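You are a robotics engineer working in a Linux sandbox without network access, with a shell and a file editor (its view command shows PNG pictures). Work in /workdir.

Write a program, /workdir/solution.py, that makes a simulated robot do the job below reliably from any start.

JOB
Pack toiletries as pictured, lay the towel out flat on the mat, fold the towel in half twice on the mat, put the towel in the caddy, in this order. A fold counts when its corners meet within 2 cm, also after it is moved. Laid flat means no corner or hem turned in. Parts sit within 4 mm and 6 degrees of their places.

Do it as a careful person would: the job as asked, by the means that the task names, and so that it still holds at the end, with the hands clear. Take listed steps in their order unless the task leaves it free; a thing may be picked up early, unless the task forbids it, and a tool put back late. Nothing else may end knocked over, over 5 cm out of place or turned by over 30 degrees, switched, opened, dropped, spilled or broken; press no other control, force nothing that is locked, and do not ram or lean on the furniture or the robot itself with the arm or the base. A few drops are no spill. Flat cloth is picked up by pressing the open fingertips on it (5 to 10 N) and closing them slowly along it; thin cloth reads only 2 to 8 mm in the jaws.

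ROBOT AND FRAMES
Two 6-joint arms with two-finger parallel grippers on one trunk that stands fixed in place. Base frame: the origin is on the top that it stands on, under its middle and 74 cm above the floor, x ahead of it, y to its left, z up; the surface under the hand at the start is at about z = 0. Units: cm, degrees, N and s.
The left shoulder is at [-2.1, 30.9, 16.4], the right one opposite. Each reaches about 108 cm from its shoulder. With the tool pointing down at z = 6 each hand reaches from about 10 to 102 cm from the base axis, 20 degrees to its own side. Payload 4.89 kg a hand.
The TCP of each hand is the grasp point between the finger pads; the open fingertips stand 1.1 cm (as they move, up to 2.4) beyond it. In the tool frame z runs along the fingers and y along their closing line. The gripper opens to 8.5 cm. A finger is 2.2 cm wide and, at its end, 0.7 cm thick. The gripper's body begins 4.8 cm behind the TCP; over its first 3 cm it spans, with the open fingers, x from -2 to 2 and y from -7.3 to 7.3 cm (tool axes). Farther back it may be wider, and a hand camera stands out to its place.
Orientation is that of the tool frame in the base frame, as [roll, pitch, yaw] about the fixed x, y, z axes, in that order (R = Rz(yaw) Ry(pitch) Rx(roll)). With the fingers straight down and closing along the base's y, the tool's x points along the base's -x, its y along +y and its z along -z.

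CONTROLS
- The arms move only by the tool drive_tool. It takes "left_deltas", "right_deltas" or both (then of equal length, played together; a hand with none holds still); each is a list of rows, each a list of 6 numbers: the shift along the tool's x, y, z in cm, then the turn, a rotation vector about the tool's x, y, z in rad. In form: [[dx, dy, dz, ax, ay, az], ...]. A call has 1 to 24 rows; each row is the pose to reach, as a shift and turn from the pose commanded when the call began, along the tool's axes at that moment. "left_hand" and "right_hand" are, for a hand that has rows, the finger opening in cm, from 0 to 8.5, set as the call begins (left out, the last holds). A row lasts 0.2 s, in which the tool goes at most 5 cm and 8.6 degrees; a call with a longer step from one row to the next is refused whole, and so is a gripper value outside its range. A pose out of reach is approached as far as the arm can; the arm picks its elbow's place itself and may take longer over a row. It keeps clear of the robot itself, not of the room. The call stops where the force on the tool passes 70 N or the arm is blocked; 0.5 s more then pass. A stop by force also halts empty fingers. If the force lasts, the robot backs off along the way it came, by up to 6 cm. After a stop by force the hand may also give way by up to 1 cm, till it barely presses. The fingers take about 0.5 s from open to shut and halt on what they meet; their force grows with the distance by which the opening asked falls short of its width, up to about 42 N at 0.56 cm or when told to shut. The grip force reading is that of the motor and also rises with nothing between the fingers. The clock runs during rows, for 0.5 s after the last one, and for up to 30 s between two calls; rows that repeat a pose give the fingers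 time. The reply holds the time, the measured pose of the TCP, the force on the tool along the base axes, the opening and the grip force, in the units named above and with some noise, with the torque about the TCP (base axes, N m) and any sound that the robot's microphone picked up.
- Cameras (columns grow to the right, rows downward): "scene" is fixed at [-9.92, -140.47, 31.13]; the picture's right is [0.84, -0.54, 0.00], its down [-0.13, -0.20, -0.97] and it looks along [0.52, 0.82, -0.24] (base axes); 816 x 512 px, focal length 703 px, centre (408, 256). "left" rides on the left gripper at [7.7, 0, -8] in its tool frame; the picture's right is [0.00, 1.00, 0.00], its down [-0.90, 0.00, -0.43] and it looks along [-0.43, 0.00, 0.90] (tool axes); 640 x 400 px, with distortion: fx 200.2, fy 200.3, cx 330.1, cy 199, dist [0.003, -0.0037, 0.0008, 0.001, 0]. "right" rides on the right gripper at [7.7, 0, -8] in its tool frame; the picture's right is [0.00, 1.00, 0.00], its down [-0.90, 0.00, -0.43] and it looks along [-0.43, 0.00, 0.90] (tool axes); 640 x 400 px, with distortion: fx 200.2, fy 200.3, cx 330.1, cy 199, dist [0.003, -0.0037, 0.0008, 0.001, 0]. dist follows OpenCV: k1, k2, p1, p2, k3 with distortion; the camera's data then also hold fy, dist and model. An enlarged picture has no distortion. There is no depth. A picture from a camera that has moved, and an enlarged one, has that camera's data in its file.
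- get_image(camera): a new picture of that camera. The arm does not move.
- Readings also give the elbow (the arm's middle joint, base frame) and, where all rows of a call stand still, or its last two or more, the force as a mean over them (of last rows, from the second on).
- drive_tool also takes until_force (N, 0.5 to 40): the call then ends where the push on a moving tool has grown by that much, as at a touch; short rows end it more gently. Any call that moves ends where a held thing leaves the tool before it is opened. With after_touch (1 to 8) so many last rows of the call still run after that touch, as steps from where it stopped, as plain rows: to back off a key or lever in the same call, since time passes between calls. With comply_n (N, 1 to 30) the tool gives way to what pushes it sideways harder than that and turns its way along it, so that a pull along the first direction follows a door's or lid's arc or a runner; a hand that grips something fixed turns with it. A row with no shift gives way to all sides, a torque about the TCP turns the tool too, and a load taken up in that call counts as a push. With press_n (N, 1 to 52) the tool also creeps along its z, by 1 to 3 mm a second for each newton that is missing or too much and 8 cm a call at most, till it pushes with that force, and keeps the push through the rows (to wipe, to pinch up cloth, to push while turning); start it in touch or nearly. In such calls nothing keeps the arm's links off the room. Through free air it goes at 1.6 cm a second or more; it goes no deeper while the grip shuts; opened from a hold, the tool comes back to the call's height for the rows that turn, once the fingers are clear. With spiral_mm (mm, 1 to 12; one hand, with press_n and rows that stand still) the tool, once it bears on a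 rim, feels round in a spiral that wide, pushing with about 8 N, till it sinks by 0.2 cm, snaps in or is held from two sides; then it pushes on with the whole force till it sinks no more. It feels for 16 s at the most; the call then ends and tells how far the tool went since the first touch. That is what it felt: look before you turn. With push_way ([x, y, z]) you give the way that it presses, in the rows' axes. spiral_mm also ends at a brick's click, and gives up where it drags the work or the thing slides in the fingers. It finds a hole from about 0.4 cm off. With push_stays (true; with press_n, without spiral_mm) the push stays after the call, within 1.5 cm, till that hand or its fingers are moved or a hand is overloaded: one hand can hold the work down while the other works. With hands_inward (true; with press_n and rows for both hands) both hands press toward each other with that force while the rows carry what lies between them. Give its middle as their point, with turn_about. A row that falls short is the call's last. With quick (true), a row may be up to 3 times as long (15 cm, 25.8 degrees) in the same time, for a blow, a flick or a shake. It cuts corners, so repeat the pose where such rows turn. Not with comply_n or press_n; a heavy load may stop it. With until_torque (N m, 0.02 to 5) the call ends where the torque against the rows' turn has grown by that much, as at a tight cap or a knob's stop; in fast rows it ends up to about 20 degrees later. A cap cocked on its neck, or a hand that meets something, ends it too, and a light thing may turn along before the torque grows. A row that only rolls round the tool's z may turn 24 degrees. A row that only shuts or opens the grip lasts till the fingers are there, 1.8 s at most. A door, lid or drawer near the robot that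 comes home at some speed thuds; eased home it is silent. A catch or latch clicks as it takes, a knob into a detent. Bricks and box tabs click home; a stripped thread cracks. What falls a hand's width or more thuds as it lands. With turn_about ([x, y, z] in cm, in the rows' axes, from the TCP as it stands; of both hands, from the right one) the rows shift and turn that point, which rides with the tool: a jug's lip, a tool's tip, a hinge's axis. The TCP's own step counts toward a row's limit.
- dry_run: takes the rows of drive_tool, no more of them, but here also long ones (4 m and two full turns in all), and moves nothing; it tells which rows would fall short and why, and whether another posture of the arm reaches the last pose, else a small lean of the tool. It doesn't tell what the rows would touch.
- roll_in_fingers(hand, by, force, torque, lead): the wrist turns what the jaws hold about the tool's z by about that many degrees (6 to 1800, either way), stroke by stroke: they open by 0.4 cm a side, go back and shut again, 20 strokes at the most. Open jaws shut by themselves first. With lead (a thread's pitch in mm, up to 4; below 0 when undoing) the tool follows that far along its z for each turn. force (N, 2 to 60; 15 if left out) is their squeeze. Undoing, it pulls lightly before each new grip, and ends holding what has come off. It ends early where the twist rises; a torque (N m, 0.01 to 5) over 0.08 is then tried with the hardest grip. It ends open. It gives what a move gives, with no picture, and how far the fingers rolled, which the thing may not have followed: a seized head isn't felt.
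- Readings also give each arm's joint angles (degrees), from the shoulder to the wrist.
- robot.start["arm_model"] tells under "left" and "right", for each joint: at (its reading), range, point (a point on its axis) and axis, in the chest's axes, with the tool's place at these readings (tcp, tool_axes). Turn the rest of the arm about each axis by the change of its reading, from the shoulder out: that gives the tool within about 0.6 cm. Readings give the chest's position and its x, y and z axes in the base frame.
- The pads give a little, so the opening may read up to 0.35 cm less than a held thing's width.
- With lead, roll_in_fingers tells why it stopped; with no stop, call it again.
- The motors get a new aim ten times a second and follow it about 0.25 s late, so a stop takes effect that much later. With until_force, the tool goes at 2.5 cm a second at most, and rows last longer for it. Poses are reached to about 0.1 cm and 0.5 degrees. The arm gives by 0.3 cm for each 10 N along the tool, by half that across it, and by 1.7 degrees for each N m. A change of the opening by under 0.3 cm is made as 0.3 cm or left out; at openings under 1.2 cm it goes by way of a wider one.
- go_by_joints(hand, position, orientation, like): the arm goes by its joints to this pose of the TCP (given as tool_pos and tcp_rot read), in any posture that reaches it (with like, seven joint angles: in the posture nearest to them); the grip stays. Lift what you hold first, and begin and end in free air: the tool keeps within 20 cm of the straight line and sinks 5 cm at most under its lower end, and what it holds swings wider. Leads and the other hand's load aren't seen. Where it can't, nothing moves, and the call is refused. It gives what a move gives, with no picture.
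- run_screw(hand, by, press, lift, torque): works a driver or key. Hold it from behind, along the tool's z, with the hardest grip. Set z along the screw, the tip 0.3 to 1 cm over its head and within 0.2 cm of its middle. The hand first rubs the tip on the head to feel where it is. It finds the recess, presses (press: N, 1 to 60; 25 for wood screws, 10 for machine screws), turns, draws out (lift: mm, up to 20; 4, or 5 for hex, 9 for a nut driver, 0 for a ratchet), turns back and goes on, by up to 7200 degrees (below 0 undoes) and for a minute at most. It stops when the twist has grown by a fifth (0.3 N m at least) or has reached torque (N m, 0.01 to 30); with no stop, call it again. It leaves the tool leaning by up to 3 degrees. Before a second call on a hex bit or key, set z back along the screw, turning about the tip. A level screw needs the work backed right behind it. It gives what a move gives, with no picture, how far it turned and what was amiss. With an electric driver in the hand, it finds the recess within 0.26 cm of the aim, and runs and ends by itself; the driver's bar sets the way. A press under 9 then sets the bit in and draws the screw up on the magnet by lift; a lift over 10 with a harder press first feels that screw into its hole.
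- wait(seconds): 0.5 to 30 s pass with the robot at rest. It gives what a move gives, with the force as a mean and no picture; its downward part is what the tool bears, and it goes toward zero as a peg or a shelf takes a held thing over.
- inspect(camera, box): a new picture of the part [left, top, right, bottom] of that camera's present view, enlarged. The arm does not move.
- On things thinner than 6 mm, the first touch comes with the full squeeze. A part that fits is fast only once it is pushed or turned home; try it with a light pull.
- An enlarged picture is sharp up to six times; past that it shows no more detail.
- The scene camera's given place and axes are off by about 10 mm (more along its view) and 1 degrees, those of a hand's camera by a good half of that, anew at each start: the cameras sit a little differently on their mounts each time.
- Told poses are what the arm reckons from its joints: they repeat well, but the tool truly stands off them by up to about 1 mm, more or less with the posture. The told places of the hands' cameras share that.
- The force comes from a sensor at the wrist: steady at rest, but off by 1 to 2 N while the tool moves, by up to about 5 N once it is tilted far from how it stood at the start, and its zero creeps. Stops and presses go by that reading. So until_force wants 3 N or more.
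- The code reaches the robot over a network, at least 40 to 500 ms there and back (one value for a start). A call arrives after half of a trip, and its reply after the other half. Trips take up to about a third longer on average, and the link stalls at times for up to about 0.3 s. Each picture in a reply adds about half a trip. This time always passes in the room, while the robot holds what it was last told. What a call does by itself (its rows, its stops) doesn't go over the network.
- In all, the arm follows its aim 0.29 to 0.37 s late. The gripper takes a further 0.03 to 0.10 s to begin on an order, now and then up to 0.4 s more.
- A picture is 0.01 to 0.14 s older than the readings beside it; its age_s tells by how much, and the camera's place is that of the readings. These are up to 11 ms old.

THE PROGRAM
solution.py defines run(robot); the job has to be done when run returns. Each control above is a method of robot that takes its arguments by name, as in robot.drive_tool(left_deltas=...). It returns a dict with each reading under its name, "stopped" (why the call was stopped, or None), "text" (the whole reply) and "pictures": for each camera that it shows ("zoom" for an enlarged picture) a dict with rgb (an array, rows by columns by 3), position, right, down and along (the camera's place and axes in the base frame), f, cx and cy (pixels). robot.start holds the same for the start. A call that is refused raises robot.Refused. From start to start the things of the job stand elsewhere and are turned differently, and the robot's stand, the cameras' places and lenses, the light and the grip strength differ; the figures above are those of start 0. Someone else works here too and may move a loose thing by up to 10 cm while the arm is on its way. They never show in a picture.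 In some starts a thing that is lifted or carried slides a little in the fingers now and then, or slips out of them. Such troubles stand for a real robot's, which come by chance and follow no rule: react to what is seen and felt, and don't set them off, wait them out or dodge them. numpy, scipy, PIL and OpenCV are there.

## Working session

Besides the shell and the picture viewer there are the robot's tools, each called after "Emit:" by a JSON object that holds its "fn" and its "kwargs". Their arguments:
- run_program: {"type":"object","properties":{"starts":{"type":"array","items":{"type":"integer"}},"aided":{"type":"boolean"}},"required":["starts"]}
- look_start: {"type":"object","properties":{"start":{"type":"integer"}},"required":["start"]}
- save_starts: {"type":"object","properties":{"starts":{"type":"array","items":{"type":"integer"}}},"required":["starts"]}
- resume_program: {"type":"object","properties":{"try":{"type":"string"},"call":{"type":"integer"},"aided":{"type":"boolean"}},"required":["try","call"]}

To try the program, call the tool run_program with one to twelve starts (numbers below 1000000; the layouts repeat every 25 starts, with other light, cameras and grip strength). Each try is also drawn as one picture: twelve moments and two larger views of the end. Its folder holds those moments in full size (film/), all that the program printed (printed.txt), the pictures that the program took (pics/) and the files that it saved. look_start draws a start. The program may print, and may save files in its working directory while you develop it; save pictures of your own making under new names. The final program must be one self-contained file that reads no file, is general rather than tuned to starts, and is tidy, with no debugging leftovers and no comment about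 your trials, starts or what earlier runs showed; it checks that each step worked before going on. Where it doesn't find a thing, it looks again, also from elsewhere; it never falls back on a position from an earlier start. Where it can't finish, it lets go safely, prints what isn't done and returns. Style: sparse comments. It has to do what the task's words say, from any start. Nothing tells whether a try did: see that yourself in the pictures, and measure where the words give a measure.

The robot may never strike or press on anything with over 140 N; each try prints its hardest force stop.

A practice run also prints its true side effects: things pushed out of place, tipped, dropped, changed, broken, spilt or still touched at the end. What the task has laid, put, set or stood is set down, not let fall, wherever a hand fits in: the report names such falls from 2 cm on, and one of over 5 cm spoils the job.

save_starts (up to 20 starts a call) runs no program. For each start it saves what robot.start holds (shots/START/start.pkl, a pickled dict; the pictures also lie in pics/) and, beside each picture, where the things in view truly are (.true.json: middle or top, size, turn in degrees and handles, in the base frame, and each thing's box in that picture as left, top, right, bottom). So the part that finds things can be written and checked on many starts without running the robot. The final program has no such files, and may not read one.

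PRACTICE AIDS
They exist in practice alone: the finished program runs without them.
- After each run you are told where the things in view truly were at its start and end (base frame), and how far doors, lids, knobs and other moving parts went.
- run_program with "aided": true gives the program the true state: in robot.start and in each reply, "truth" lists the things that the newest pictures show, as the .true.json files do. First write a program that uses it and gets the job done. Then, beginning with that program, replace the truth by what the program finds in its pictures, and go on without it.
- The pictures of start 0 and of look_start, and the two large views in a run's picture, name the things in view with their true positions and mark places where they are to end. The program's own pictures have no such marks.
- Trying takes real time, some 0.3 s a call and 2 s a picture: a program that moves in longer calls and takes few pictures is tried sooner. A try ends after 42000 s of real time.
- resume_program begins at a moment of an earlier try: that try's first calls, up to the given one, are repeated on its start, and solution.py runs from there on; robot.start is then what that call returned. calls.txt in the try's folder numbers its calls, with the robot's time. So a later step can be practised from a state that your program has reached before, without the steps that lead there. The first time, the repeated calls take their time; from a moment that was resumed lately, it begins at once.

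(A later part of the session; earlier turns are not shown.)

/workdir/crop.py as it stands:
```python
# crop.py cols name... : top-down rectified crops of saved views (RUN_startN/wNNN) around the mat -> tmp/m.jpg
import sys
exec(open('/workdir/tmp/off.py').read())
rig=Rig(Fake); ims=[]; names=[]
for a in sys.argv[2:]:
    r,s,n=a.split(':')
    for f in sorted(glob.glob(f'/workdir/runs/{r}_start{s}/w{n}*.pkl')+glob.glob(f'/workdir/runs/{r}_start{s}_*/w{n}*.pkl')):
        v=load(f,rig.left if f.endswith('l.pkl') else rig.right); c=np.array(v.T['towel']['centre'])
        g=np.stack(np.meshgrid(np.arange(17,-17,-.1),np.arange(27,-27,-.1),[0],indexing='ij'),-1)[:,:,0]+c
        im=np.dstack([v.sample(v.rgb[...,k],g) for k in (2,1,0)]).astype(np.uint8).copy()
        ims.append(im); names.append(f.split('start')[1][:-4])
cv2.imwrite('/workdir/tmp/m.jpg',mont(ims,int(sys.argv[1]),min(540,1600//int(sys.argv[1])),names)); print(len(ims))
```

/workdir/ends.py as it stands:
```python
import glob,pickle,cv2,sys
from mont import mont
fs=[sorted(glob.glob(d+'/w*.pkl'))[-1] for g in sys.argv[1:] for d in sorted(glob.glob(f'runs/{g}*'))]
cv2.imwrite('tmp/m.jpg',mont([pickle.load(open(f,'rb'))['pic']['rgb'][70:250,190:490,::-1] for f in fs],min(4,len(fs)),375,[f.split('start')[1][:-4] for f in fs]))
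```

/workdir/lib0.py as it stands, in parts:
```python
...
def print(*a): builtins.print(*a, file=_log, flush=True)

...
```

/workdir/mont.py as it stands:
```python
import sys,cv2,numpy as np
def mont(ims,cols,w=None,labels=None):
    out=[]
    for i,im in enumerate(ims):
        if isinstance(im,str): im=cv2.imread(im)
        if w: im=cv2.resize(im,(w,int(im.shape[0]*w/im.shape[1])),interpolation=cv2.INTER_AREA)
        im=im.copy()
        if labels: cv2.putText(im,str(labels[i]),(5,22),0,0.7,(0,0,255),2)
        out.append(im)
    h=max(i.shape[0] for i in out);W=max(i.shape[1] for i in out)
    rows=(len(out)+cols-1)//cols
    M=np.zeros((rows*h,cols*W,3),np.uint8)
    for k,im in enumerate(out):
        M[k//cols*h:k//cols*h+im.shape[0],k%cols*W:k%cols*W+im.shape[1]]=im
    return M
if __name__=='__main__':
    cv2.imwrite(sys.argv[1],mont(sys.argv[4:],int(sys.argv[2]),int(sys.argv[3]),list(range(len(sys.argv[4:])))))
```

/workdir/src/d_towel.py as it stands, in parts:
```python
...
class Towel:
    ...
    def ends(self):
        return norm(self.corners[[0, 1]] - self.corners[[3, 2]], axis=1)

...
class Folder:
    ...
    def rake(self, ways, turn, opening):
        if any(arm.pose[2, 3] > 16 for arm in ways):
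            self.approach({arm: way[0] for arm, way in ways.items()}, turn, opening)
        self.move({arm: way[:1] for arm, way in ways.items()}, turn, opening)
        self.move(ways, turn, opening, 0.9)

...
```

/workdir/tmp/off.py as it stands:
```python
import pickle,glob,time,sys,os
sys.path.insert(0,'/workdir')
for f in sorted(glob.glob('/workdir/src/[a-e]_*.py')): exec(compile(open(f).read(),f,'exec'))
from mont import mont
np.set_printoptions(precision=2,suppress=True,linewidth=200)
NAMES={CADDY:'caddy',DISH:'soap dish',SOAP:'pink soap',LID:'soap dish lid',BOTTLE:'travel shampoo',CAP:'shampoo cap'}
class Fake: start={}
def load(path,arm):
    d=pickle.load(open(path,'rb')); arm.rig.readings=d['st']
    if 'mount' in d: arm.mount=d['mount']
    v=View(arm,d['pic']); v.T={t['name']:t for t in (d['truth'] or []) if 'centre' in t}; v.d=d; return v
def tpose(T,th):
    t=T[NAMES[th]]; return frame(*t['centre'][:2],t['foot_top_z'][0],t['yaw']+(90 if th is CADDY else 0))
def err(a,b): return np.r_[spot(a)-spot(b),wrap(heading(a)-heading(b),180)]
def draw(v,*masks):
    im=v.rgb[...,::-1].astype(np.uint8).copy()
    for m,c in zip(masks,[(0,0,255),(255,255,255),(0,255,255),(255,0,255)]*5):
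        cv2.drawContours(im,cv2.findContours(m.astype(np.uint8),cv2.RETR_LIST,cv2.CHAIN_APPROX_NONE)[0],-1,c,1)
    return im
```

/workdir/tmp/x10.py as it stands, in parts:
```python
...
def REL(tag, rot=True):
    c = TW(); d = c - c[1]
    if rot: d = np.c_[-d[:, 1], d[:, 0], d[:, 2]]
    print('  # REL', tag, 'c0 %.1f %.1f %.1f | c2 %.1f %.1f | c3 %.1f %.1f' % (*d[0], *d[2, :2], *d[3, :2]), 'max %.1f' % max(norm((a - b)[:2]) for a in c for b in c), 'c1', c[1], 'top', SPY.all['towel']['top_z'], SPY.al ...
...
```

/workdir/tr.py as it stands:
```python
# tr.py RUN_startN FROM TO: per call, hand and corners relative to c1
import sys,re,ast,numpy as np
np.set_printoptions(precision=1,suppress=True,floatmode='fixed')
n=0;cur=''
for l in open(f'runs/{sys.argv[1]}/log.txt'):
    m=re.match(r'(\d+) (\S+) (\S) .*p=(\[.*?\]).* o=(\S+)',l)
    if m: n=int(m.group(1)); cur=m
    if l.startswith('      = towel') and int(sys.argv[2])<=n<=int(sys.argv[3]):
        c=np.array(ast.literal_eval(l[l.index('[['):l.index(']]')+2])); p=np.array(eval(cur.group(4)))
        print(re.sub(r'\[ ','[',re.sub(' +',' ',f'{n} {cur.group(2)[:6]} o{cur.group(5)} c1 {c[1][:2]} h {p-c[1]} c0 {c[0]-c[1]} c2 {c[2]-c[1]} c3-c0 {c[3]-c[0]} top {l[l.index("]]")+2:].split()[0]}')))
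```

Emit:
{"fn": "run_program", "kwargs": {"starts": [0,1,2,4,8,10,11,12,15,19,22,23], "aided": true}}

```text
start 0: the program ran to its end; ended at 278 s after 103 calls; force stops 0; side effects: none; picture: runs/051_start0/film.png
truly, at the start (base frame, cm): caddy middle [29.3, -91.4, 1.6], turned -90.0 degrees; soap dish middle [29.2, -68.5, 1.3], turned -92.0 degrees; pink soap middle [37.7, -68.8, 1.6], turned -87.0 degrees; travel shampoo middle [43.5, -77.0, 5.1], turned -2.0 degrees; soap dish lid middle [46.0, -69.0, 1.5], turned -92.0 degrees; shampoo cap middle [32.5, -76.7, 1.3], turned 88.0 degrees; towel middle [33.1, -20.4, 0.4], its own corners [[21.3, 3.8, 0.3], [17.3, -40.1, 0.5], [44.6, -43.6, 0.4], [48.3, -0.3, 0.3]], 100% lying open; mat top [38.5, -33.0, 0.2], turned -90.0 degrees; caddy top [24.6, -91.4, 0.4], turned -90.0 degrees; mosquito trap middle [47.0, 4.5, 6.8], turned -90.0 degrees; emergency lantern middle [47.3, 16.4, 7.5], turned -90.0 degrees; white toiletry tray middle [37.6, -71.3, 0.6], turned -92.0 degrees; green lead middle [32.0, 13.8, 0.2]; wifi router middle [48.1, 27.8, 7.3], turned -90.0 degrees; yellow lead middle [22.5, 10.3, 0.2]
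truly, at the end (base frame, cm): caddy middle [29.3, -91.4, 1.6], turned -90.0 degrees; soap dish middle [29.2, -68.5, 1.3], turned -92.0 degrees; pink soap middle [37.7, -68.8, 1.6], turned -87.0 degrees; travel shampoo middle [43.5, -77.0, 5.1], turned -2.0 degrees; soap dish lid middle [46.0, -69.0, 1.5], turned -92.0 degrees; shampoo cap middle [32.5, -76.7, 1.3], turned 88.0 degrees; towel middle [23.8, -90.5, 1.6], its own corners [[14.8, -83.4, 2.4], [13.9, -84.3, 0.7], [13.7, -83.8, 1.3], [13.5, -83.9, 1.9]], 27% lying open; mat top [38.5, -33.0, 0.2], turned -90.0 degrees; caddy top [24.6, -91.4, 0.4], turned -90.0 degrees; white toiletry tray middle [37.6, -71.3, 0.6], turned -92.0 degrees; charging chart middle [63.9, 39.0, 18.7], turned -90.0 degrees; wifi router middle [48.1, 27.8, 7.3], turned -90.0 degrees; green small plug middle [34.2, 28.5, 0.5], turned 0.0 degrees; green wide plug middle [29.8, 28.6, 0.5], turned 0.0 degrees; yellow small plug middle [24.7, 24.2, 0.6], turned 0.0 degrees; emergency lantern middle [47.3, 16.4, 7.5], turned -90.0 degrees

start 1: the program ran to its end; ended at 240 s after 91 calls; force stops 0; side effects: none; picture: runs/051_start1/film.png
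truly, at the start (base frame, cm): caddy middle [33.5, -93.0, 1.6], turned -91.0 degrees; soap dish middle [27.0, -69.8, 1.3], turned -86.0 degrees; pink soap middle [35.5, -69.3, 1.6], turned -81.0 degrees; travel shampoo middle [42.0, -77.0, 5.1], turned 4.0 degrees; soap dish lid middle [43.8, -68.8, 1.5], turned -86.0 degrees; shampoo cap middle [31.0, -77.7, 1.3], turned 94.0 degrees; towel middle [33.3, -21.4, 0.4], its own corners [[19.5, 1.6, 0.7], [19.1, -42.4, 0.4], [46.6, -43.8, 0.4], [46.9, -0.2, 0.3]], 100% lying open; mat top [38.5, -33.0, 0.2], turned -90.0 degrees; caddy top [28.8, -92.9, 0.4], turned -91.0 degrees; mosquito trap middle [47.0, 4.5, 6.8], turned -90.0 degrees; emergency lantern middle [47.3, 16.4, 7.5], turned -90.0 degrees; green lead middle [32.0, 13.8, 0.2]; white toiletry tray middle [35.7, -71.8, 0.6], turned -86.0 degrees; yellow lead middle [22.5, 10.3, 0.2]; wifi router middle [48.1, 27.8, 7.3], turned -90.0 degrees
truly, at the end (base frame, cm): caddy middle [33.5, -93.0, 1.6], turned -91.0 degrees; soap dish middle [27.0, -69.8, 1.3], turned -86.0 degrees; pink soap middle [35.5, -69.3, 1.6], turned -81.0 degrees; travel shampoo middle [42.0, -77.0, 5.1], turned 4.0 degrees; soap dish lid middle [43.8, -68.8, 1.5], turned -86.0 degrees; shampoo cap middle [31.0, -77.7, 1.3], turned 94.0 degrees; towel middle [27.7, -92.5, 1.7], its own corners [[18.5, -85.2, 2.3], [18.2, -86.1, 0.7], [18.4, -85.4, 1.2], [18.2, -85.4, 1.8]], 26% lying open; mat top [38.5, -33.0, 0.2], turned -90.0 degrees; caddy top [28.8, -92.9, 0.4], turned -91.0 degrees; white toiletry tray middle [35.7, -71.8, 0.6], turned -86.0 degrees; charging chart middle [63.9, 39.0, 18.7], turned -90.0 degrees; wifi router middle [48.1, 27.8, 7.3], turned -90.0 degrees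; green small plug middle [34.2, 28.5, 0.5], turned 0.0 degrees; green wide plug middle [29.8, 28.6, 0.5], turned 0.0 degrees; caddy leaflet middle [63.7, -81.9, 13.3], turned -92.0 degrees; yellow small plug middle [24.7, 24.2, 0.6], turned 0.0 degrees

start 2: the program ran to its end; ended at 199 s after 87 calls; force stops 0; side effects: none; picture: runs/051_start2/film.png
truly, at the start (base frame, cm): caddy middle [32.4, -62.6, 1.6], turned -88.0 degrees; soap dish middle [29.8, -39.4, 1.3], turned -90.0 degrees; pink soap middle [38.3, -39.4, 1.6], turned -85.0 degrees; travel shampoo middle [44.3, -47.5, 5.1], turned 0.0 degrees; soap dish lid middle [46.6, -39.4, 1.5], turned -90.0 degrees; shampoo cap middle [33.3, -47.5, 1.3], turned 90.0 degrees; towel middle [38.0, 10.5, 0.4], its own corners [[29.3, 35.7, 0.7], [20.0, -7.4, 0.4], [46.8, -14.0, 0.4], [54.9, 29.1, 1.0]], 100% lying open; mat top [38.5, -3.0, 0.2], turned -90.0 degrees; caddy top [27.7, -62.7, 0.4], turned -88.0 degrees
truly, at the end (base frame, cm): caddy middle [32.4, -62.6, 1.6], turned -88.0 degrees; soap dish middle [29.8, -39.4, 1.3], turned -90.0 degrees; pink soap middle [38.3, -39.4, 1.6], turned -85.0 degrees; travel shampoo middle [44.3, -47.5, 5.1], turned 0.0 degrees; soap dish lid middle [46.6, -39.4, 1.5], turned -90.0 degrees; shampoo cap middle [33.3, -47.5, 1.3], turned 90.0 degrees; towel middle [25.2, -63.1, 1.8], its own corners [[15.9, -56.7, 2.6], [15.2, -57.1, 0.7], [15.2, -57.2, 1.3], [15.2, -57.9, 1.8]], 24% lying open; mat top [38.5, -3.0, 0.2], turned -90.0 degrees; caddy top [27.7, -62.7, 0.4], turned -88.0 degrees; emergency lantern middle [47.3, 46.4, 7.5], turned -90.0 degrees; white toiletry tray middle [38.3, -41.9, 0.6], turned -90.0 degrees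; mosquito trap middle [46.3, 34.8, 6.8], turned -84.0 degrees; green lead middle [32.0, 43.8, 0.2]; yellow lead middle [22.5, 40.3, 0.2]; caddy leaflet middle [64.6, -52.0, 13.3], turned -90.0 degrees; charging chart middle [63.8, 69.0, 18.7], turned -90.0 degrees

start 4: the program ran to its end; ended at 249 s after 99 calls; force stops 0; side effects: none; picture: runs/051_start4/film.png
truly, at the start (base frame, cm): caddy middle [35.3, -51.2, 1.6], turned -92.0 degrees; soap dish middle [31.5, -28.5, 1.3], turned -90.0 degrees; pink soap middle [40.0, -28.5, 1.6], turned -85.0 degrees; travel shampoo middle [46.0, -36.6, 5.1], turned 0.0 degrees; soap dish lid middle [48.3, -28.5, 1.5], turned -90.0 degrees; shampoo cap middle [35.0, -36.6, 1.3], turned 90.0 degrees; towel middle [33.2, 20.2, 0.4], its own corners [[20.4, 43.8, 0.5], [18.2, -0.3, 0.4], [45.7, -2.5, 0.4], [47.0, 40.6, 0.1]], 100% lying open; mat top [38.5, 7.0, 0.2], turned -90.0 degrees; caddy top [30.6, -51.0, 0.4], turned -92.0 degrees; caddy leaflet middle [64.6, -42.0, 13.3], turned -90.0 degrees; white toiletry tray middle [40.0, -31.0, 0.6], turned -90.0 degrees
truly, at the end (base frame, cm): caddy middle [35.3, -51.2, 1.6], turned -92.0 degrees; soap dish middle [31.5, -28.5, 1.3], turned -90.0 degrees; pink soap middle [40.0, -28.5, 1.6], turned -85.0 degrees; travel shampoo middle [46.0, -36.6, 5.1], turned 0.0 degrees; soap dish lid middle [48.3, -28.5, 1.5], turned -90.0 degrees; shampoo cap middle [35.0, -36.6, 1.3], turned 90.0 degrees; towel middle [34.5, -50.2, 2.6], its own corners [[28.0, -42.4, 1.4], [30.6, -44.1, 1.2], [29.4, -43.2, 0.9], [28.0, -43.2, 0.7]], 19% lying open; mat top [38.5, 7.0, 0.2], turned -90.0 degrees; caddy top [30.6, -51.0, 0.4], turned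 -92.0 degrees; white toiletry tray middle [40.0, -31.0, 0.6], turned -90.0 degrees; emergency lantern middle [47.3, 56.4, 7.5], turned -90.0 degrees; mosquito trap middle [46.8, 44.5, 6.8], turned -91.0 degrees; green lead middle [32.0, 53.8, 0.2]; caddy leaflet middle [64.6, -42.0, 13.3], turned -90.0 degrees; charging chart middle [63.8, 79.0, 18.7], turned -90.0 degrees

start 8: the program ran to its end; ended at 430 s after 157 calls; force stops 0; side effects: none; picture: runs/051_start8/film.png
truly, at the start (base frame, cm): caddy middle [31.1, -61.9, 1.6], turned -94.0 degrees; soap dish middle [31.5, -38.5, 1.3], turned -90.0 degrees; pink soap middle [40.0, -38.5, 1.6], turned -85.0 degrees; travel shampoo middle [46.0, -46.6, 5.1], turned 0.0 degrees; soap dish lid middle [48.3, -38.5, 1.5], turned -90.0 degrees; shampoo cap middle [35.0, -46.6, 1.3], turned 90.0 degrees; towel middle [37.8, 10.8, 0.5], its own corners [[23.0, 33.2, 1.0], [25.0, -10.7, 0.4], [52.3, -10.6, 0.4], [48.9, 29.9, 1.5]], 99% lying open; mat top [38.5, -3.0, 0.2], turned -90.0 degrees; caddy top [26.4, -61.5, 0.4], turned -94.0 degrees; mosquito trap middle [47.0, 34.5, 6.8], turned -90.0 degrees
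truly, at the end (base frame, cm): caddy middle [31.1, -61.9, 1.6], turned -94.0 degrees; soap dish middle [31.5, -38.5, 1.3], turned -90.0 degrees; pink soap middle [40.0, -38.5, 1.6], turned -85.0 degrees; travel shampoo middle [46.0, -46.6, 5.1], turned 0.0 degrees; soap dish lid middle [48.3, -38.5, 1.5], turned -90.0 degrees; shampoo cap middle [35.0, -46.6, 1.3], turned 90.0 degrees; towel middle [35.8, -2.6, 0.8], its own corners [[29.8, 20.2, 0.5], [30.5, -23.4, 0.5], [30.5, -24.3, 1.3], [26.7, 16.7, 0.4]], 51% lying open; mat top [38.5, -3.0, 0.2], turned -90.0 degrees; caddy top [26.4, -61.5, 0.4], turned -94.0 degrees; white toiletry tray middle [40.0, -41.0, 0.6], turned -90.0 degrees; mosquito trap middle [47.0, 34.5, 6.8], turned -90.0 degrees; yellow lead middle [22.5, 40.3, 0.2]; green lead middle [32.0, 43.8, 0.2]; emergency lantern middle [47.3, 46.4, 7.5], turned -90.0 degrees

start 10: the program ran to its end; ended at 275 s after 100 calls; force stops 0; side effects: none; picture: runs/051_start10/film.png
truly, at the start (base frame, cm): caddy middle [33.9, -93.4, 1.6], turned -89.0 degrees; soap dish middle [32.1, -69.2, 1.3], turned -90.0 degrees; pink soap middle [40.6, -69.3, 1.6], turned -85.0 degrees; travel shampoo middle [46.6, -77.4, 5.1], turned 0.0 degrees; soap dish lid middle [48.9, -69.3, 1.5], turned -90.0 degrees; shampoo cap middle [35.6, -77.4, 1.3], turned 90.0 degrees; towel middle [31.8, -20.9, 0.4], its own corners [[19.0, 2.7, 0.6], [16.7, -41.3, 0.4], [44.2, -43.8, 0.4], [46.3, -0.2, 0.3]], 100% lying open; mat top [38.5, -33.0, 0.2], turned -90.0 degrees; caddy top [29.2, -93.5, 0.4], turned -89.0 degrees; mosquito trap middle [47.0, 4.5, 6.8], turned -90.0 degrees; emergency lantern middle [47.3, 16.4, 7.5], turned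 -90.0 degrees; green lead middle [32.0, 13.8, 0.2]; yellow lead middle [22.5, 10.3, 0.2]; white toiletry tray middle [40.6, -71.8, 0.6], turned -90.0 degrees; wifi router middle [48.1, 27.8, 7.3], turned -90.0 degrees; yellow small plug middle [24.7, 24.2, 0.6], turned 0.0 degrees
truly, at the end (base frame, cm): caddy middle [33.9, -93.4, 1.6], turned -89.0 degrees; soap dish middle [32.1, -69.2, 1.3], turned -90.0 degrees; pink soap middle [40.6, -69.3, 1.6], turned -85.0 degrees; travel shampoo middle [46.6, -77.4, 5.1], turned 0.0 degrees; soap dish lid middle [48.9, -69.3, 1.5], turned -90.0 degrees; shampoo cap middle [35.6, -77.4, 1.3], turned 90.0 degrees; towel middle [29.4, -93.5, 1.7], its own corners [[22.0, -85.9, 2.5], [19.1, -87.5, 0.8], [20.0, -86.2, 1.4], [20.4, -86.1, 2.1]], 27% lying open; mat top [38.5, -33.0, 0.2], turned -90.0 degrees; caddy top [29.2, -93.5, 0.4], turned -89.0 degrees; white toiletry tray middle [40.6, -71.8, 0.6], turned -90.0 degrees; charging chart middle [63.9, 39.0, 18.7], turned -90.0 degrees; battery pack middle [47.1, 61.2, 6.9], turned -90.0 degrees; wifi router middle [48.1, 27.8, 7.3], turned -90.0 degrees; green small plug middle [34.2, 28.5, 0.5], turned 0.0 degrees; green wide plug middle [29.8, 28.7, 0.5], turned 0.0 degrees; caddy leaflet middle [64.6, -82.0, 13.3], turned -90.0 degrees

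start 11: the program ran to its end; ended at 196 s after 91 calls; force stops 0; side effects: none; picture: runs/051_start11/film.png
truly, at the start (base frame, cm): caddy middle [36.2, -41.9, 1.6], turned -91.0 degrees; soap dish middle [31.5, -18.5, 1.3], turned -90.0 degrees; pink soap middle [40.0, -18.5, 1.6], turned -85.0 degrees; travel shampoo middle [46.0, -26.6, 5.1], turned 0.0 degrees; soap dish lid middle [48.3, -18.5, 1.5], turned -90.0 degrees; shampoo cap middle [35.0, -26.6, 1.3], turned 90.0 degrees; towel middle [39.2, 30.2, 0.4], its own corners [[28.7, 53.8, 0.6], [22.9, 10.6, 0.4], [50.3, 7.0, 0.4], [54.8, 50.3, 0.9]], 100% lying open; mat top [38.5, 17.0, 0.2], turned -90.0 degrees; caddy top [31.5, -41.9, 0.4], turned -91.0 degrees; caddy leaflet middle [64.6, -32.0, 13.3], turned -90.0 degrees; white toiletry tray middle [40.0, -21.0, 0.6], turned -90.0 degrees
truly, at the end (base frame, cm): caddy middle [36.2, -41.9, 1.6], turned -91.0 degrees; soap dish middle [31.5, -18.5, 1.3], turned -90.0 degrees; pink soap middle [40.0, -18.5, 1.6], turned -85.0 degrees; travel shampoo middle [46.0, -26.6, 5.1], turned 0.0 degrees; soap dish lid middle [48.3, -18.5, 1.5], turned -90.0 degrees; shampoo cap middle [35.0, -26.6, 1.3], turned 90.0 degrees; towel middle [34.0, -40.6, 2.3], its own corners [[25.5, -34.2, 1.3], [28.9, -33.8, 0.7], [27.2, -33.3, 0.7], [25.6, -34.5, 0.7]], 22% lying open; mat top [38.5, 17.0, 0.2], turned -90.0 degrees; caddy top [31.5, -41.9, 0.4], turned -91.0 degrees; emergency lantern middle [47.3, 66.4, 7.5], turned -90.0 degrees; white toiletry tray middle [40.0, -21.0, 0.6], turned -90.0 degrees; mosquito trap middle [47.0, 54.7, 6.8], turned -89.0 degrees; green lead middle [32.0, 63.8, 0.2]; green small plug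 middle [34.2, 78.5, 0.5], turned 0.0 degrees; caddy leaflet middle [64.6, -32.0, 13.3], turned -90.0 degrees; yellow lead middle [22.5, 60.3, 0.2]

start 12: the program ran to its end; ended at 211 s after 88 calls; force stops 0; side effects: none; picture: runs/051_start12/film.png
truly, at the start (base frame, cm): caddy middle [36.4, -41.8, 1.6], turned -88.0 degrees; soap dish middle [30.2, -18.6, 1.3], turned -90.0 degrees; pink soap middle [38.7, -18.6, 1.6], turned -85.0 degrees; travel shampoo middle [44.7, -26.7, 5.1], turned 0.0 degrees; soap dish lid middle [47.0, -18.6, 1.5], turned -90.0 degrees; shampoo cap middle [33.7, -26.7, 1.3], turned 90.0 degrees; towel middle [33.6, 30.9, 0.4], its own corners [[20.7, 54.5, 0.3], [18.6, 10.4, 0.4], [46.0, 8.0, 0.4], [47.7, 51.7, 0.2]], 100% lying open; mat top [38.5, 17.0, 0.2], turned -90.0 degrees; caddy top [31.7, -42.0, 0.4], turned -88.0 degrees; caddy leaflet middle [64.6, -32.0, 13.3], turned -90.0 degrees; white toiletry tray middle [38.7, -21.1, 0.6], turned -90.0 degrees
truly, at the end (base frame, cm): caddy middle [36.4, -41.8, 1.6], turned -88.0 degrees; soap dish middle [30.2, -18.6, 1.3], turned -90.0 degrees; pink soap middle [38.7, -18.6, 1.6], turned -85.0 degrees; travel shampoo middle [44.7, -26.7, 5.1], turned 0.0 degrees; soap dish lid middle [47.0, -18.6, 1.5], turned -90.0 degrees; shampoo cap middle [33.7, -26.7, 1.3], turned 90.0 degrees; towel middle [35.1, -41.4, 2.6], its own corners [[28.3, -33.5, 1.5], [30.5, -35.0, 0.8], [29.4, -34.6, 0.7], [28.3, -34.8, 0.7]], 20% lying open; mat top [38.5, 17.0, 0.2], turned -90.0 degrees; caddy top [31.7, -42.0, 0.4], turned -88.0 degrees; white toiletry tray middle [38.7, -21.1, 0.6], turned -90.0 degrees; emergency lantern middle [47.3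, 66.4, 7.5], turned -90.0 degrees; mosquito trap middle [46.2, 55.4, 6.8], turned -93.0 degrees; green lead middle [32.0, 63.8, 0.2]; caddy leaflet middle [64.6, -32.0, 13.3], turned -90.0 degrees; charging chart middle [63.9, 89.0, 18.7], turned -90.0 degrees

start 15: the program ran to its end; ended at 220 s after 93 calls; force stops 0; side effects: none; picture: runs/051_start15/film.png
truly, at the start (base frame, cm): caddy middle [33.6, -93.3, 1.6], turned -90.0 degrees; soap dish middle [31.8, -69.6, 1.3], turned -92.0 degrees; pink soap middle [40.3, -69.9, 1.6], turned -87.0 degrees; travel shampoo middle [46.0, -78.2, 5.1], turned -2.0 degrees; soap dish lid middle [48.6, -70.2, 1.5], turned -92.0 degrees; shampoo cap middle [35.0, -77.8, 1.3], turned 88.0 degrees; towel middle [34.2, -20.5, 0.4], its own corners [[21.8, 3.3, 0.7], [19.0, -40.7, 0.4], [46.4, -43.4, 0.4], [48.7, -0.3, 0.3]], 100% lying open; mat top [38.5, -33.0, 0.2], turned -90.0 degrees; caddy top [28.9, -93.4, 0.4], turned -90.0 degrees; mosquito trap middle [47.0, 4.5, 6.8], turned -90.0 degrees; emergency lantern middle [47.3, 16.4, 7.5], turned -90.0 degrees; white toiletry tray middle [40.2, -72.4, 0.6], turned -92.0 degrees; green lead middle [32.0, 13.8, 0.2]; yellow lead middle [22.5, 10.3, 0.2]; wifi router middle [48.1, 27.8, 7.3], turned -90.0 degrees
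truly, at the end (base frame, cm): caddy middle [33.6, -93.3, 1.6], turned -90.0 degrees; soap dish middle [31.8, -69.6, 1.3], turned -92.0 degrees; pink soap middle [40.3, -69.9, 1.6], turned -87.0 degrees; travel shampoo middle [46.0, -78.2, 5.1], turned -2.0 degrees; soap dish lid middle [48.6, -70.2, 1.5], turned -92.0 degrees; shampoo cap middle [35.0, -77.8, 1.3], turned 88.0 degrees; towel middle [27.1, -93.2, 1.6], its own corners [[18.6, -86.9, 2.5], [16.7, -87.1, 0.7], [17.4, -85.9, 1.3], [17.0, -87.0, 1.9]], 26% lying open; mat top [38.5, -33.0, 0.2], turned -90.0 degrees; caddy top [28.9, -93.4, 0.4], turned -90.0 degrees; white toiletry tray middle [40.2, -72.4, 0.6], turned -92.0 degrees; charging chart middle [63.9, 39.0, 18.7], turned -90.0 degrees; wifi router middle [48.1, 27.8, 7.3], turned -90.0 degrees; green small plug middle [34.2, 28.5, 0.5], turned 0.0 degrees; green wide plug middle [29.8, 28.7, 0.5], turned 0.0 degrees; caddy leaflet middle [64.6, -82.0, 13.3], turned -90.0 degrees; yellow small plug middle [24.7, 24.2, 0.6], turned 0.0 degrees

start 19: the program ran to its end; ended at 240 s after 94 calls; force stops 0; side effects: none; picture: runs/051_start19/film.png
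truly, at the start (base frame, cm): caddy middle [36.5, -37.1, 1.6], turned -92.0 degrees; soap dish middle [22.2, -14.2, 1.3], turned -87.0 degrees; pink soap middle [30.7, -13.8, 1.6], turned -82.0 degrees; travel shampoo middle [37.1, -21.6, 5.1], turned 3.0 degrees; soap dish lid middle [39.0, -13.4, 1.5], turned -87.0 degrees; shampoo cap middle [26.1, -22.1, 1.3], turned 93.0 degrees; towel middle [37.0, 34.7, 0.5], its own corners [[17.9, 53.5, 0.3], [27.9, 11.3, 0.4], [54.9, 16.2, 0.4], [44.6, 54.8, 2.0]], 100% lying open; mat top [38.5, 22.0, 0.2], turned -90.0 degrees; caddy top [31.8, -36.9, 0.4], turned -92.0 degrees; caddy leaflet middle [64.6, -27.0, 13.3], turned -90.0 degrees; white toiletry tray middle [30.8, -16.3, 0.6], turned -87.0 degrees; mosquito trap middle [47.0, 59.5, 6.8], turned -90.0 degrees
truly, at the end (base frame, cm): caddy middle [36.5, -37.1, 1.6], turned -92.0 degrees; soap dish middle [22.2, -14.2, 1.3], turned -87.0 degrees; pink soap middle [30.7, -13.8, 1.6], turned -82.0 degrees; travel shampoo middle [37.1, -21.6, 5.1], turned 3.0 degrees; soap dish lid middle [39.0, -13.4, 1.5], turned -87.0 degrees; shampoo cap middle [26.1, -22.1, 1.3], turned 93.0 degrees; towel middle [31.1, -35.9, 1.6], its own corners [[22.3, -28.7, 2.4], [21.4, -29.3, 0.8], [21.4, -28.5, 1.3], [20.7, -29.6, 2.1]], 27% lying open; caddy top [31.8, -36.9, 0.4], turned -92.0 degrees; white toiletry tray middle [30.8, -16.3, 0.6], turned -87.0 degrees; emergency lantern middle [47.3, 71.4, 7.5], turned -90.0 degrees; wifi router middle [48.1, 82.8, 7.3], turned -90.0 degrees; mosquito trap middle [47.0, 59.5, 6.8], turned -90.0 degrees; green lead middle [32.0, 68.8, 0.2]; green small plug middle [34.2, 83.5, 0.5], turned 0.0 degrees; yellow small plug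 middle [24.7, 79.2, 0.6], turned 0.0 degrees; green wide plug middle [29.8, 83.6, 0.5], turned 0.0 degrees

start 22: the program ran to its end; ended at 216 s after 98 calls; force stops 0; side effects: none; picture: runs/051_start22/film.png
truly, at the start (base frame, cm): caddy middle [33.6, -51.5, 1.6], turned -89.0 degrees; soap dish middle [27.7, -28.7, 1.3], turned -88.0 degrees; pink soap middle [36.2, -28.4, 1.6], turned -83.0 degrees; travel shampoo middle [42.4, -36.4, 5.1], turned 2.0 degrees; soap dish lid middle [44.5, -28.2, 1.5], turned -88.0 degrees; shampoo cap middle [31.4, -36.7, 1.3], turned 92.0 degrees; towel middle [37.8, 19.6, 0.4], its own corners [[24.6, 42.9, 0.8], [23.2, -1.1, 0.4], [50.7, -3.1, 0.4], [50.7, 39.8, 1.3]], 100% lying open; mat top [38.5, 7.0, 0.2], turned -90.0 degrees; caddy top [28.9, -51.6, 0.4], turned -89.0 degrees; caddy leaflet middle [64.6, -42.0, 13.3], turned -90.0 degrees; white toiletry tray middle [36.3, -30.9, 0.6], turned -88.0 degrees; mosquito trap middle [46.9, 44.6, 6.8], turned -91.0 degrees
truly, at the end (base frame, cm): caddy middle [33.6, -51.5, 1.6], turned -89.0 degrees; soap dish middle [27.7, -28.7, 1.3], turned -88.0 degrees; pink soap middle [36.2, -28.4, 1.6], turned -83.0 degrees; travel shampoo middle [42.4, -36.4, 5.1], turned 2.0 degrees; soap dish lid middle [44.5, -28.2, 1.5], turned -88.0 degrees; shampoo cap middle [31.4, -36.7, 1.3], turned 92.0 degrees; towel middle [31.6, -50.2, 2.1], its own corners [[23.8, -42.9, 2.2], [24.3, -43.4, 0.7], [24.7, -43.0, 1.3], [22.7, -44.1, 1.5]], 22% lying open; caddy top [28.9, -51.6, 0.4], turned -89.0 degrees; white toiletry tray middle [36.3, -30.9, 0.6], turned -88.0 degrees; emergency lantern middle [47.3, 56.4, 7.5], turned -90.0 degrees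; mosquito trap middle [46.9, 44.6, 6.8], turned -91.0 degrees; wifi router middle [48.1, 67.8, 7.3], turned -90.0 degrees; green lead middle [32.0, 53.8, 0.2]; green small plug middle [34.2, 68.5, 0.5], turned 0.0 degrees; caddy leaflet middle [64.6, -42.0, 13.3], turned -90.0 degrees; charging chart middle [63.9, 79.0, 18.7], turned -90.0 degrees

start 23: the program ran to its end; ended at 201 s after 91 calls; force stops 0; side effects: none; picture: runs/051_start23/film.png
truly, at the start (base frame, cm): caddy middle [36.0, -43.1, 1.6], turned -91.0 degrees; soap dish middle [31.5, -18.5, 1.3], turned -90.0 degrees; pink soap middle [40.0, -18.5, 1.6], turned -85.0 degrees; travel shampoo middle [46.0, -26.6, 5.1], turned 0.0 degrees; soap dish lid middle [48.3, -18.5, 1.5], turned -90.0 degrees; towel middle [33.6, 29.6, 0.4], its own corners [[16.9, 50.5, 0.4], [22.3, 6.8, 0.4], [49.8, 9.3, 0.4], [43.9, 52.7, 0.1]], 100% lying open; mat top [38.5, 17.0, 0.2], turned -90.0 degrees; caddy leaflet middle [64.6, -32.0, 13.3], turned -90.0 degrees; light switch rocker middle [73.5, -65.0, 45.3], turned to 7.0 degrees (shut -7.0, open 7.0)
truly, at the end (base frame, cm): caddy middle [36.0, -43.1, 1.6], turned -91.0 degrees; soap dish middle [31.5, -18.5, 1.3], turned -90.0 degrees; pink soap middle [40.0, -18.5, 1.6], turned -85.0 degrees; travel shampoo middle [46.0, -26.6, 5.1], turned 0.0 degrees; soap dish lid middle [48.3, -18.5, 1.5], turned -90.0 degrees; shampoo cap middle [35.0, -26.6, 1.3], turned 90.0 degrees; towel middle [35.2, -42.0, 2.6], its own corners [[28.4, -34.0, 3.1], [31.5, -35.9, 1.6], [29.8, -35.1, 1.1], [28.8, -34.7, 1.2]], 20% lying open; mat top [38.5, 17.0, 0.2], turned -90.0 degrees; caddy top [31.3, -43.0, 0.4], turned -91.0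 degrees; emergency lantern middle [47.3, 66.4, 7.5], turned -90.0 degrees; white toiletry tray middle [40.0, -21.0, 0.6], turned -90.0 degrees; wifi router middle [48.1, 77.8, 7.3], turned -90.0 degrees; mosquito trap middle [46.7, 53.8, 6.8], turned -85.0 degrees; green lead middle [32.0, 63.8, 0.2]; green small plug middle [34.2, 78.5, 0.5], turned 0.0 degrees; caddy leaflet middle [64.6, -32.0, 13.3], turned -90.0 degrees
truly, parts that move: light switch rocker turns from -7 (shut) to 7 (open) degrees: 7 at the start, 7 to 7 on the way, 7 at the end
```

```bash
cd /workdir && cat > s2.py <<'E'
import sys,glob,re,ast,numpy as np
f=lambda v:'(%.1f %.1f)'%tuple(v[:2])
for d in sorted(glob.glob('runs/%s_*'%sys.argv[1]),key=lambda s:int(s.split('start')[1])):
    out=[d.split('start')[1]+':']; prev=None
    for l in open(d+'/log.txt'):
        m=re.match(r'(\d+) ',l)
        if m: n=m.group(1)
        if l.startswith('      = towel'): c=np.array(ast.literal_eval(l[l.index('[['):l.index(']]')+2])); top=l[l.index(']]')+2:].split()[0]
        s=None
        if '# STAGE once' in l: s=f'once {f(c[3]-c[0])}{f(c[2]-c[1])}'
        if re.search('# STAGE (twice|stowed)|REL end',l):
            e=c-c[1]
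            if 'twice' not in l: e=np.c_[-e[:,1],e[:,0]]
            s=('twice' if 'twice' in l else 'END')+f' {f(e[0])}{f(e[2])}{f(e[3])} ={max(np.linalg.norm((a-b)[:2]) for a in c for b in c):.1f} t{top}'
        if '# STAGE flat' in l: out.append('f')
        if s and s!=prev: out.append(f'@{n} '+s); prev=s
        elif s: out.append('.')
        if re.search(r'^\d+ (pinch|stow)',l) and "'press_n'" in l: out.append('p'+re.search(r' o=(\S+)',l).group(1))
        if 'REL pinched' in l: out.append(re.search(r'at \[.*?\]',l).group(0))
        if 'REL hang' in l or 'STAGE hang' in l: out.append('dz%.1f'%(c[0,2]-c[1,2]))
        if 'SETBACK' in l or 'UNFINISHED' in l or 'Error' in l: out.append(l.strip()[:70])
        if 'STOP' in l and 'touch' not in l: out.append(f'STOP@{n}')
        if 'out of reach' in l: out.append(f'REACH@{n}')
    print(*out)
E
python3 s2.py 051; python3 ends.py 051
```

```text
0: f f f p0.44 p0.41 @68 once (0.0 -1.2)(0.0 -0.7) p0.85 @82 twice (-0.6 0.1)(-0.1 -0.7)(0.1 -1.0) =1.3 t3.2 p1.78 at [5. 5.] dz4.2 @102 END (-0.9 0.9)(-0.5 -0.2)(-0.4 -0.4) =1.4 t3.5
1: f f p0.68 p0.4 @56 once (-0.1 -1.4)(-0.2 -0.7) p0.8 @70 twice (-0.6 0.0)(-0.2 -0.7)(-0.1 -1.0) =1.1 t3.3 p1.84 at [4.5 5. ] dz4.3 @90 END (-0.9 0.3)(-0.7 0.2)(-0.7 0.0) =0.9 t3.6
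2: f f p0.41 p0.44 @52 once (0.0 -1.5)(0.3 -0.6) p0.83 @66 twice (-0.1 0.0)(0.3 -0.7)(0.8 -0.9) =1.3 t3.3 p1.68 at [4.9 5.6] dz3.4 @86 END (-0.4 0.7)(0.1 0.0)(0.8 0.0) =1.4 t4.3
4: f f p0.44 p0.6 @55 once (-0.8 -1.8)(0.1 -1.2) p0.84 REACH@71 @71 twice (-0.1 -0.9)(0.1 -1.2)(-0.1 -1.6) =1.6 t3.1 REACH@73 . p1.84 at [4.7 4.3] dz3.9 REACH@91 REACH@92 REACH@94 @98 END (-1.6 -2.7)(-0.9 -1.2)(-0.8 -2.6) =3.1 t6.0
8: f f p0.4 p0.44 @55 once (4.1 -2.8)(0.1 -0.8) @63 once (4.5 -2.5)(0.1 -0.8) @73 once (4.5 -2.7)(0.0 -0.9) @81 once (3.8 -2.6)(0.0 -0.8) @89 once (4.5 -2.2)(0.3 -0.8) @99 once (5.8 -1.1)(0.1 -0.8) @109 once (5.6 -2.1)(0.0 -0.8) @117 once (3.8 -2.7)(0.0 -0.8) @125 once (3.1 -2.8)(0.1 -0.8) @133 once (-3.0 -4.2)(0.2 -0.8) @143 once (-3.1 -3.8)(0.0 -0.8) @151 once (-3.1 -3.7)(0.1 -0.8) # material UNFINISHED the towel would not lie as it should
10: f f f p0.43 p0.43 @65 once (-0.5 -1.4)(-0.3 -0.5) p0.78 @79 twice (-1.0 0.7)(-0.4 -0.5)(-0.8 -0.3) =1.3 t3.1 p1.77 at [3.9 5.8] dz4.9 @99 END (-1.6 2.9)(-1.3 0.9)(-1.4 1.3) =3.3 t4.5
11: f f p0.68 p0.68 @55 once (-0.2 -1.4)(0.2 -0.8) p0.91 @69 twice (0.3 -0.2)(0.2 -0.7)(0.6 -1.0) =1.2 t3.5 p2.0 at [4.9 5.2] dz3.4 REACH@82 REACH@83 REACH@85 REACH@86 REACH@87 @90 END (0.4 -3.4)(-0.5 -1.7)(0.7 -3.3) =3.4 t5.1
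12: f f p0.48 p0.48 @52 once (-0.1 -1.5)(0.3 -1.0) p0.9 @66 twice (0.5 -0.5)(0.3 -1.0)(1.1 -1.3) =1.7 t3.1 p1.6 at [5.1 5.3] dz3.3 REACH@79 REACH@80 REACH@82 REACH@83 REACH@84 @87 END (-1.5 -2.2)(-0.4 -1.1)(-0.2 -2.2) =2.7 t6.2
15: f f p0.44 p0.44 @56 once (0.0 -1.3)(-0.3 -0.8) p0.84 @72 twice (0.3 0.9)(-0.2 -0.8)(0.6 -1.0) =1.9 t3.4 p1.81 at [4.8 5.2] dz5.6 @92 END (-0.2 1.9)(-1.2 0.7)(-0.1 0.3) =1.9 t3.7
19: f f p0.44 p0.64 @52 once (0.0 -0.9)(-0.6 -0.2) p0.81 @66 twice (-1.3 12.5)(-0.6 -0.2)(-0.8 5.0) =12.7 t5.9 @73 twice (-0.9 0.6)(-0.6 -0.2)(0.2 -0.7) =1.7 t3.9 p1.89 at [4.7 5.5] dz3.9 @93 END (-0.6 0.9)(-0.8 0.0)(0.3 -0.7) =1.8 t3.4
22: f f p0.44 p0.44 @55 once (-0.1 -1.1)(-0.1 -0.5) p0.88 REACH@71 @71 twice (-0.5 0.7)(-0.2 -0.3)(0.3 -1.7) =2.5 t3.7 . p1.76 at [4.9 4.4] dz4.6 REACH@90 REACH@91 @97 END (-0.5 -0.5)(-0.4 0.4)(0.7 -1.6) =2.3 t5.0
23: f f p0.64 p0.64 @55 once (-0.1 -1.7)(0.2 -0.9) p1.08 @69 twice (0.1 -0.6)(0.2 -0.9)(0.5 -1.1) =1.2 t3.1 p2.08 at [4.7 5.1] dz3.6 REACH@82 REACH@83 REACH@85 REACH@86 REACH@87 @90 END (-1.9 -3.1)(-0.8 -1.7)(-1.2 -2.7) =3.6 t6.1
```

```bash
cd /workdir && grep -h "out of reach" runs/051_start11/log.txt runs/051_start4/log.txt | sed -E 's/F=.*(right|left) hand out of reach, approached as far as the arm can//' | cut -c1-420; python3 s2.py 048 | grep -o -E "^[0-9]+:|REACH@[0-9]+" | tr '\n' ' '; python3 s2.py 038 | grep -o -E "^[0-9]+:|REACH@[0-9]+" | tr '\n' ' '; python3 -c "
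import pickle;s=pickle.load(open('shots/11/start.pkl','rb'));print(s['arm_model']['right'])"
```

```text
82 stow r t=184.6 p=[34.5, -40.48, 14.77] r=[154.9, -0.1, 83.7] : row 9 (row 9: the arm would meet the robot's body; short by 0.9 cm and 0.0 degrees)"]
83 stow r t=185.5 p=[34.5, -40.48, 14.78] r=[154.9, -0.1, 83.7] : row 1 (row 1: the arm would meet the robot's body; short by 0.3 cm and 7.0 degrees)"]
85 rise r t=187.9 p=[34.52, -40.49, 17.19] r=[155.0, 0.0, 83.8] : row 1 (row 1: the arm would meet the robot's body; short by 0.6 cm and 0.0 degrees)"]
86 pat r t=188.8 p=[34.39, -40.47, 17.15] r=[155.0, 0.0, 84.3] : row 1 (row 1: the arm would meet the robot's body; short by 0.7 cm and 7.0 degrees)"]
87 pat r t=189.7 p=[34.39, -40.47, 17.05] r=[155.0, 0.0, 84.8] : row 1 (row 1: the arm would meet the robot's body; short by 0.4 cm and 3.0 degrees)"]
71 overview l t=177.4 p=[34.87, -15.29, 20.81] r=[115.3, -0.4, 178.6] : row 3 (row 3: joint 3 at its end (1 is at the shoulder); short by 1.2 cm and 0.0 degrees)']
73 approach l t=179.9 p=[34.76, -15.15, 21.34] r=[115.2, -0.3, 178.5] : row 1 (row 1: joint 3 at its end (1 is at the shoulder); short by 0.6 cm and 0.0 degrees)']
91 stow r t=230.9 p=[34.1, -49.6, 15.54] r=[155.4, -0.1, 83.2] : row 8 (row 8: the arm would meet the robot's body; short by 0.6 cm and 0.0 degrees)"]
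92 stow r t=232.1 p=[34.1, -49.6, 15.54] r=[155.4, -0.1, 83.2] : row 1 (row 1: the arm would meet the robot's body; short by 0.3 cm and 7.0 degrees)"]
94 rise r t=235.1 p=[34.1, -49.58, 16.41] r=[155.1, -0.1, 83.2] : row 1 (row 1: the arm would meet the robot's body; short by 2.1 cm and 0.0 degrees)"]
1: 6: 8: 12: 19: 22: {'at': [-4.42, 5.48, 0.0, 100.12, 105.54, 90.02, -4.5], 'range': [[-170.0, 170.0], [-95.0, 112.0], [0.0, 0.0], [2.0, 164.0], [-66.0, 273.0], [-170.0, 170.0], [-175.0, 175.0]], 'point': [[6.0, -42.0, 0.0], [7.06, -28.24, 0.0], [7.06, -28.24, 0.0], [10.1, -41.61, 42.31], [47.74, -44.52, 31.77], [48.72, -31.86, 31.77], [58.68, -32.63, 21.76]], 'axis': [[0.0, 0.0, 1.0], [0.0771, 0.997, 0.0], [0.0, 0.0, 0.0], [0.0771, 0.997, 0.0], [-0.0771, -0.997, 0.0], [-0.997, 0.0771, 0.001], [-0.001, -0.0003, -1.0]], 'slides': [False, False, False, False, False, False, False], 'tcp': [58.67, -32.64, 7.56], 'tool_axes': [[-1.0, -0.0013, 0.001], [-0.0013, 1.0, -0.0003], [-0.001, -0.0003, -1.0]]}Traceback (most recent call last):
  File "/workdir/s2.py", line 19, in <module>
    if 'REL pinched' in l: out.append(re.search(r'at \[.*?\]',l).group(0))
                                      ^^^^^^^^^^^^^^^^^^^^^^^^^^^^^^^^
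AttributeError: 'NoneType' object has no attribute 'group'
```

```bash
cd /workdir
sed -i "s/if 'REL pinched' in l: out/if 'REL pinched' in l and ' at ' in l: out/" s2.py; python3 crop.py 3 051:22:072 051:15:073 051:19:067 051:8:056 051:8:064 051:8:134; python3 tr.py 051_start8 39 56; python3 tr.py 051_start22 59 71;  python3 tr.py 048_start11 59 71
```

```text
6
40 touch o4.84 c1 [27.9 -22.4] h [24.0 39.3 2.3] c0 [0.2 43.6 0.1] c2 [27.4 -1.6 0.0] c3-c0 [26.4 -1.8 -0.1] top 0.9
41 pinch o0.44 c1 [30.2 -23.1] h [22.4 1.7 2.5] c0 [-0.5 44.2 0.1] c2 [24.0 -0.8 -0.1] c3-c0 [23.8 -1.8 -0.1] top 2.2
42 lift o0.44 c1 [30.2 -23.1] h [22.4 1.6 2.8] c0 [-0.5 44.2 0.1] c2 [24.0 -0.8 -0.1] c3-c0 [23.9 -1.8 -0.1] top 2.4
43 bring_ o0.44 c1 [30.1 -23.1] h [6.7 2.2 5.1] c0 [-0.6 44.1 0.1] c2 [7.5 -0.1 1.1] c3-c0 [8.5 -0.5 1.4] top 4.8
46 bring_ o0.44 c1 [30.1 -23.1] h [7.4 1.5 5.1] c0 [-0.6 44.1 0.1] c2 [8.2 -0.8 1.1] c3-c0 [8.0 -1.0 1.2] top 4.7
49 let_go o4.55 c1 [30.1 -23.1] h [7.4 1.4 5.1] c0 [-0.6 44.1 0.1] c2 [9.1 -0.4 1.3] c3-c0 [8.1 -1.9 1.6] top 4.1
52 rake o8.03 c1 [30.1 -23.1] h [0.5 6.7 5.9] c0 [-0.8 44.1 0.0] c2 [0.1 -0.8 0.8] c3-c0 [4.1 -2.8 3.0] top 4.0
61 pinch o0.88 c1 [29.8 -11.6] h [7.4 37.7 2.8] c0 [0.7 39.0 0.0] c2 [-0.1 -0.3 0.8] c3-c0 [3.1 2.9 0.0] top 3.0
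62 lift o0.8 c1 [29.8 -11.6] h [7.3 37.7 3.2] c0 [0.7 38.9 -0.1] c2 [-0.1 -0.3 0.8] c3-c0 [2.8 3.2 0.7] top 3.3
63 bring_ o0.72 c1 [29.8 -11.6] h [6.6 7.8 6.9] c0 [1.0 10.5 3.6] c2 [-0.1 -0.3 0.8] c3-c0 [1.2 1.8 0.8] top 6.7
65 bring_ o0.72 c1 [29.8 -11.6] h [6.5 8.5 7.0] c0 [0.7 11.0 3.5] c2 [-0.1 -0.3 0.8] c3-c0 [1.6 2.0 0.7] top 6.8
67 fold_t o0.64 c1 [29.8 -11.6] h [6.5 3.4 5.1] c0 [0.2 7.8 5.8] c2 [-0.1 -0.3 0.8] c3-c0 [1.3 -0.3 1.8] top 8.1
68 fold_t o4.52 c1 [29.8 -11.6] h [6.5 3.5 5.1] c0 [1.4 10.5 3.0] c2 [-0.2 -0.3 0.8] c3-c0 [-0.1 -11.9 -0.9] top 5.6
69 fold_t o4.52 c1 [29.8 -11.6] h [6.4 -3.6 8.2] c0 [-0.5 0.7 2.0] c2 [-0.2 -0.3 0.6] c3-c0 [0.8 -2.4 -1.1] top 3.7
61 pinch o0.73 c1 [29.0 -1.6] h [6.4 38.0 2.7] c0 [0.1 40.8 -0.1] c2 [0.2 -0.7 0.7] c3-c0 [2.2 1.3 0.7] top 2.5
62 lift o0.68 c1 [29.0 -1.6] h [6.3 37.9 3.0] c0 [-0.1 40.6 0.7] c2 [0.2 -0.7 0.7] c3-c0 [2.2 1.4 0.5] top 2.8
63 bring_ o0.65 c1 [29.0 -1.6] h [7.4 8.3 7.0] c0 [0.8 10.6 4.5] c2 [0.2 -0.7 0.7] c3-c0 [2.6 2.1 0.5] top 6.8
65 bring_ o4.55 c1 [29.0 -1.6] h [7.4 8.3 7.0] c0 [1.3 11.2 3.1] c2 [0.2 -0.7 0.7] c3-c0 [0.9 0.8 1.6] top 5.2
68 rake o5.56 c1 [29.0 -1.6] h [6.7 2.1 7.1] c0 [1.4 0.3 1.9] c2 [0.2 -0.7 0.7] c3-c0 [0.3 -1.7 -0.8] top 3.5
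```

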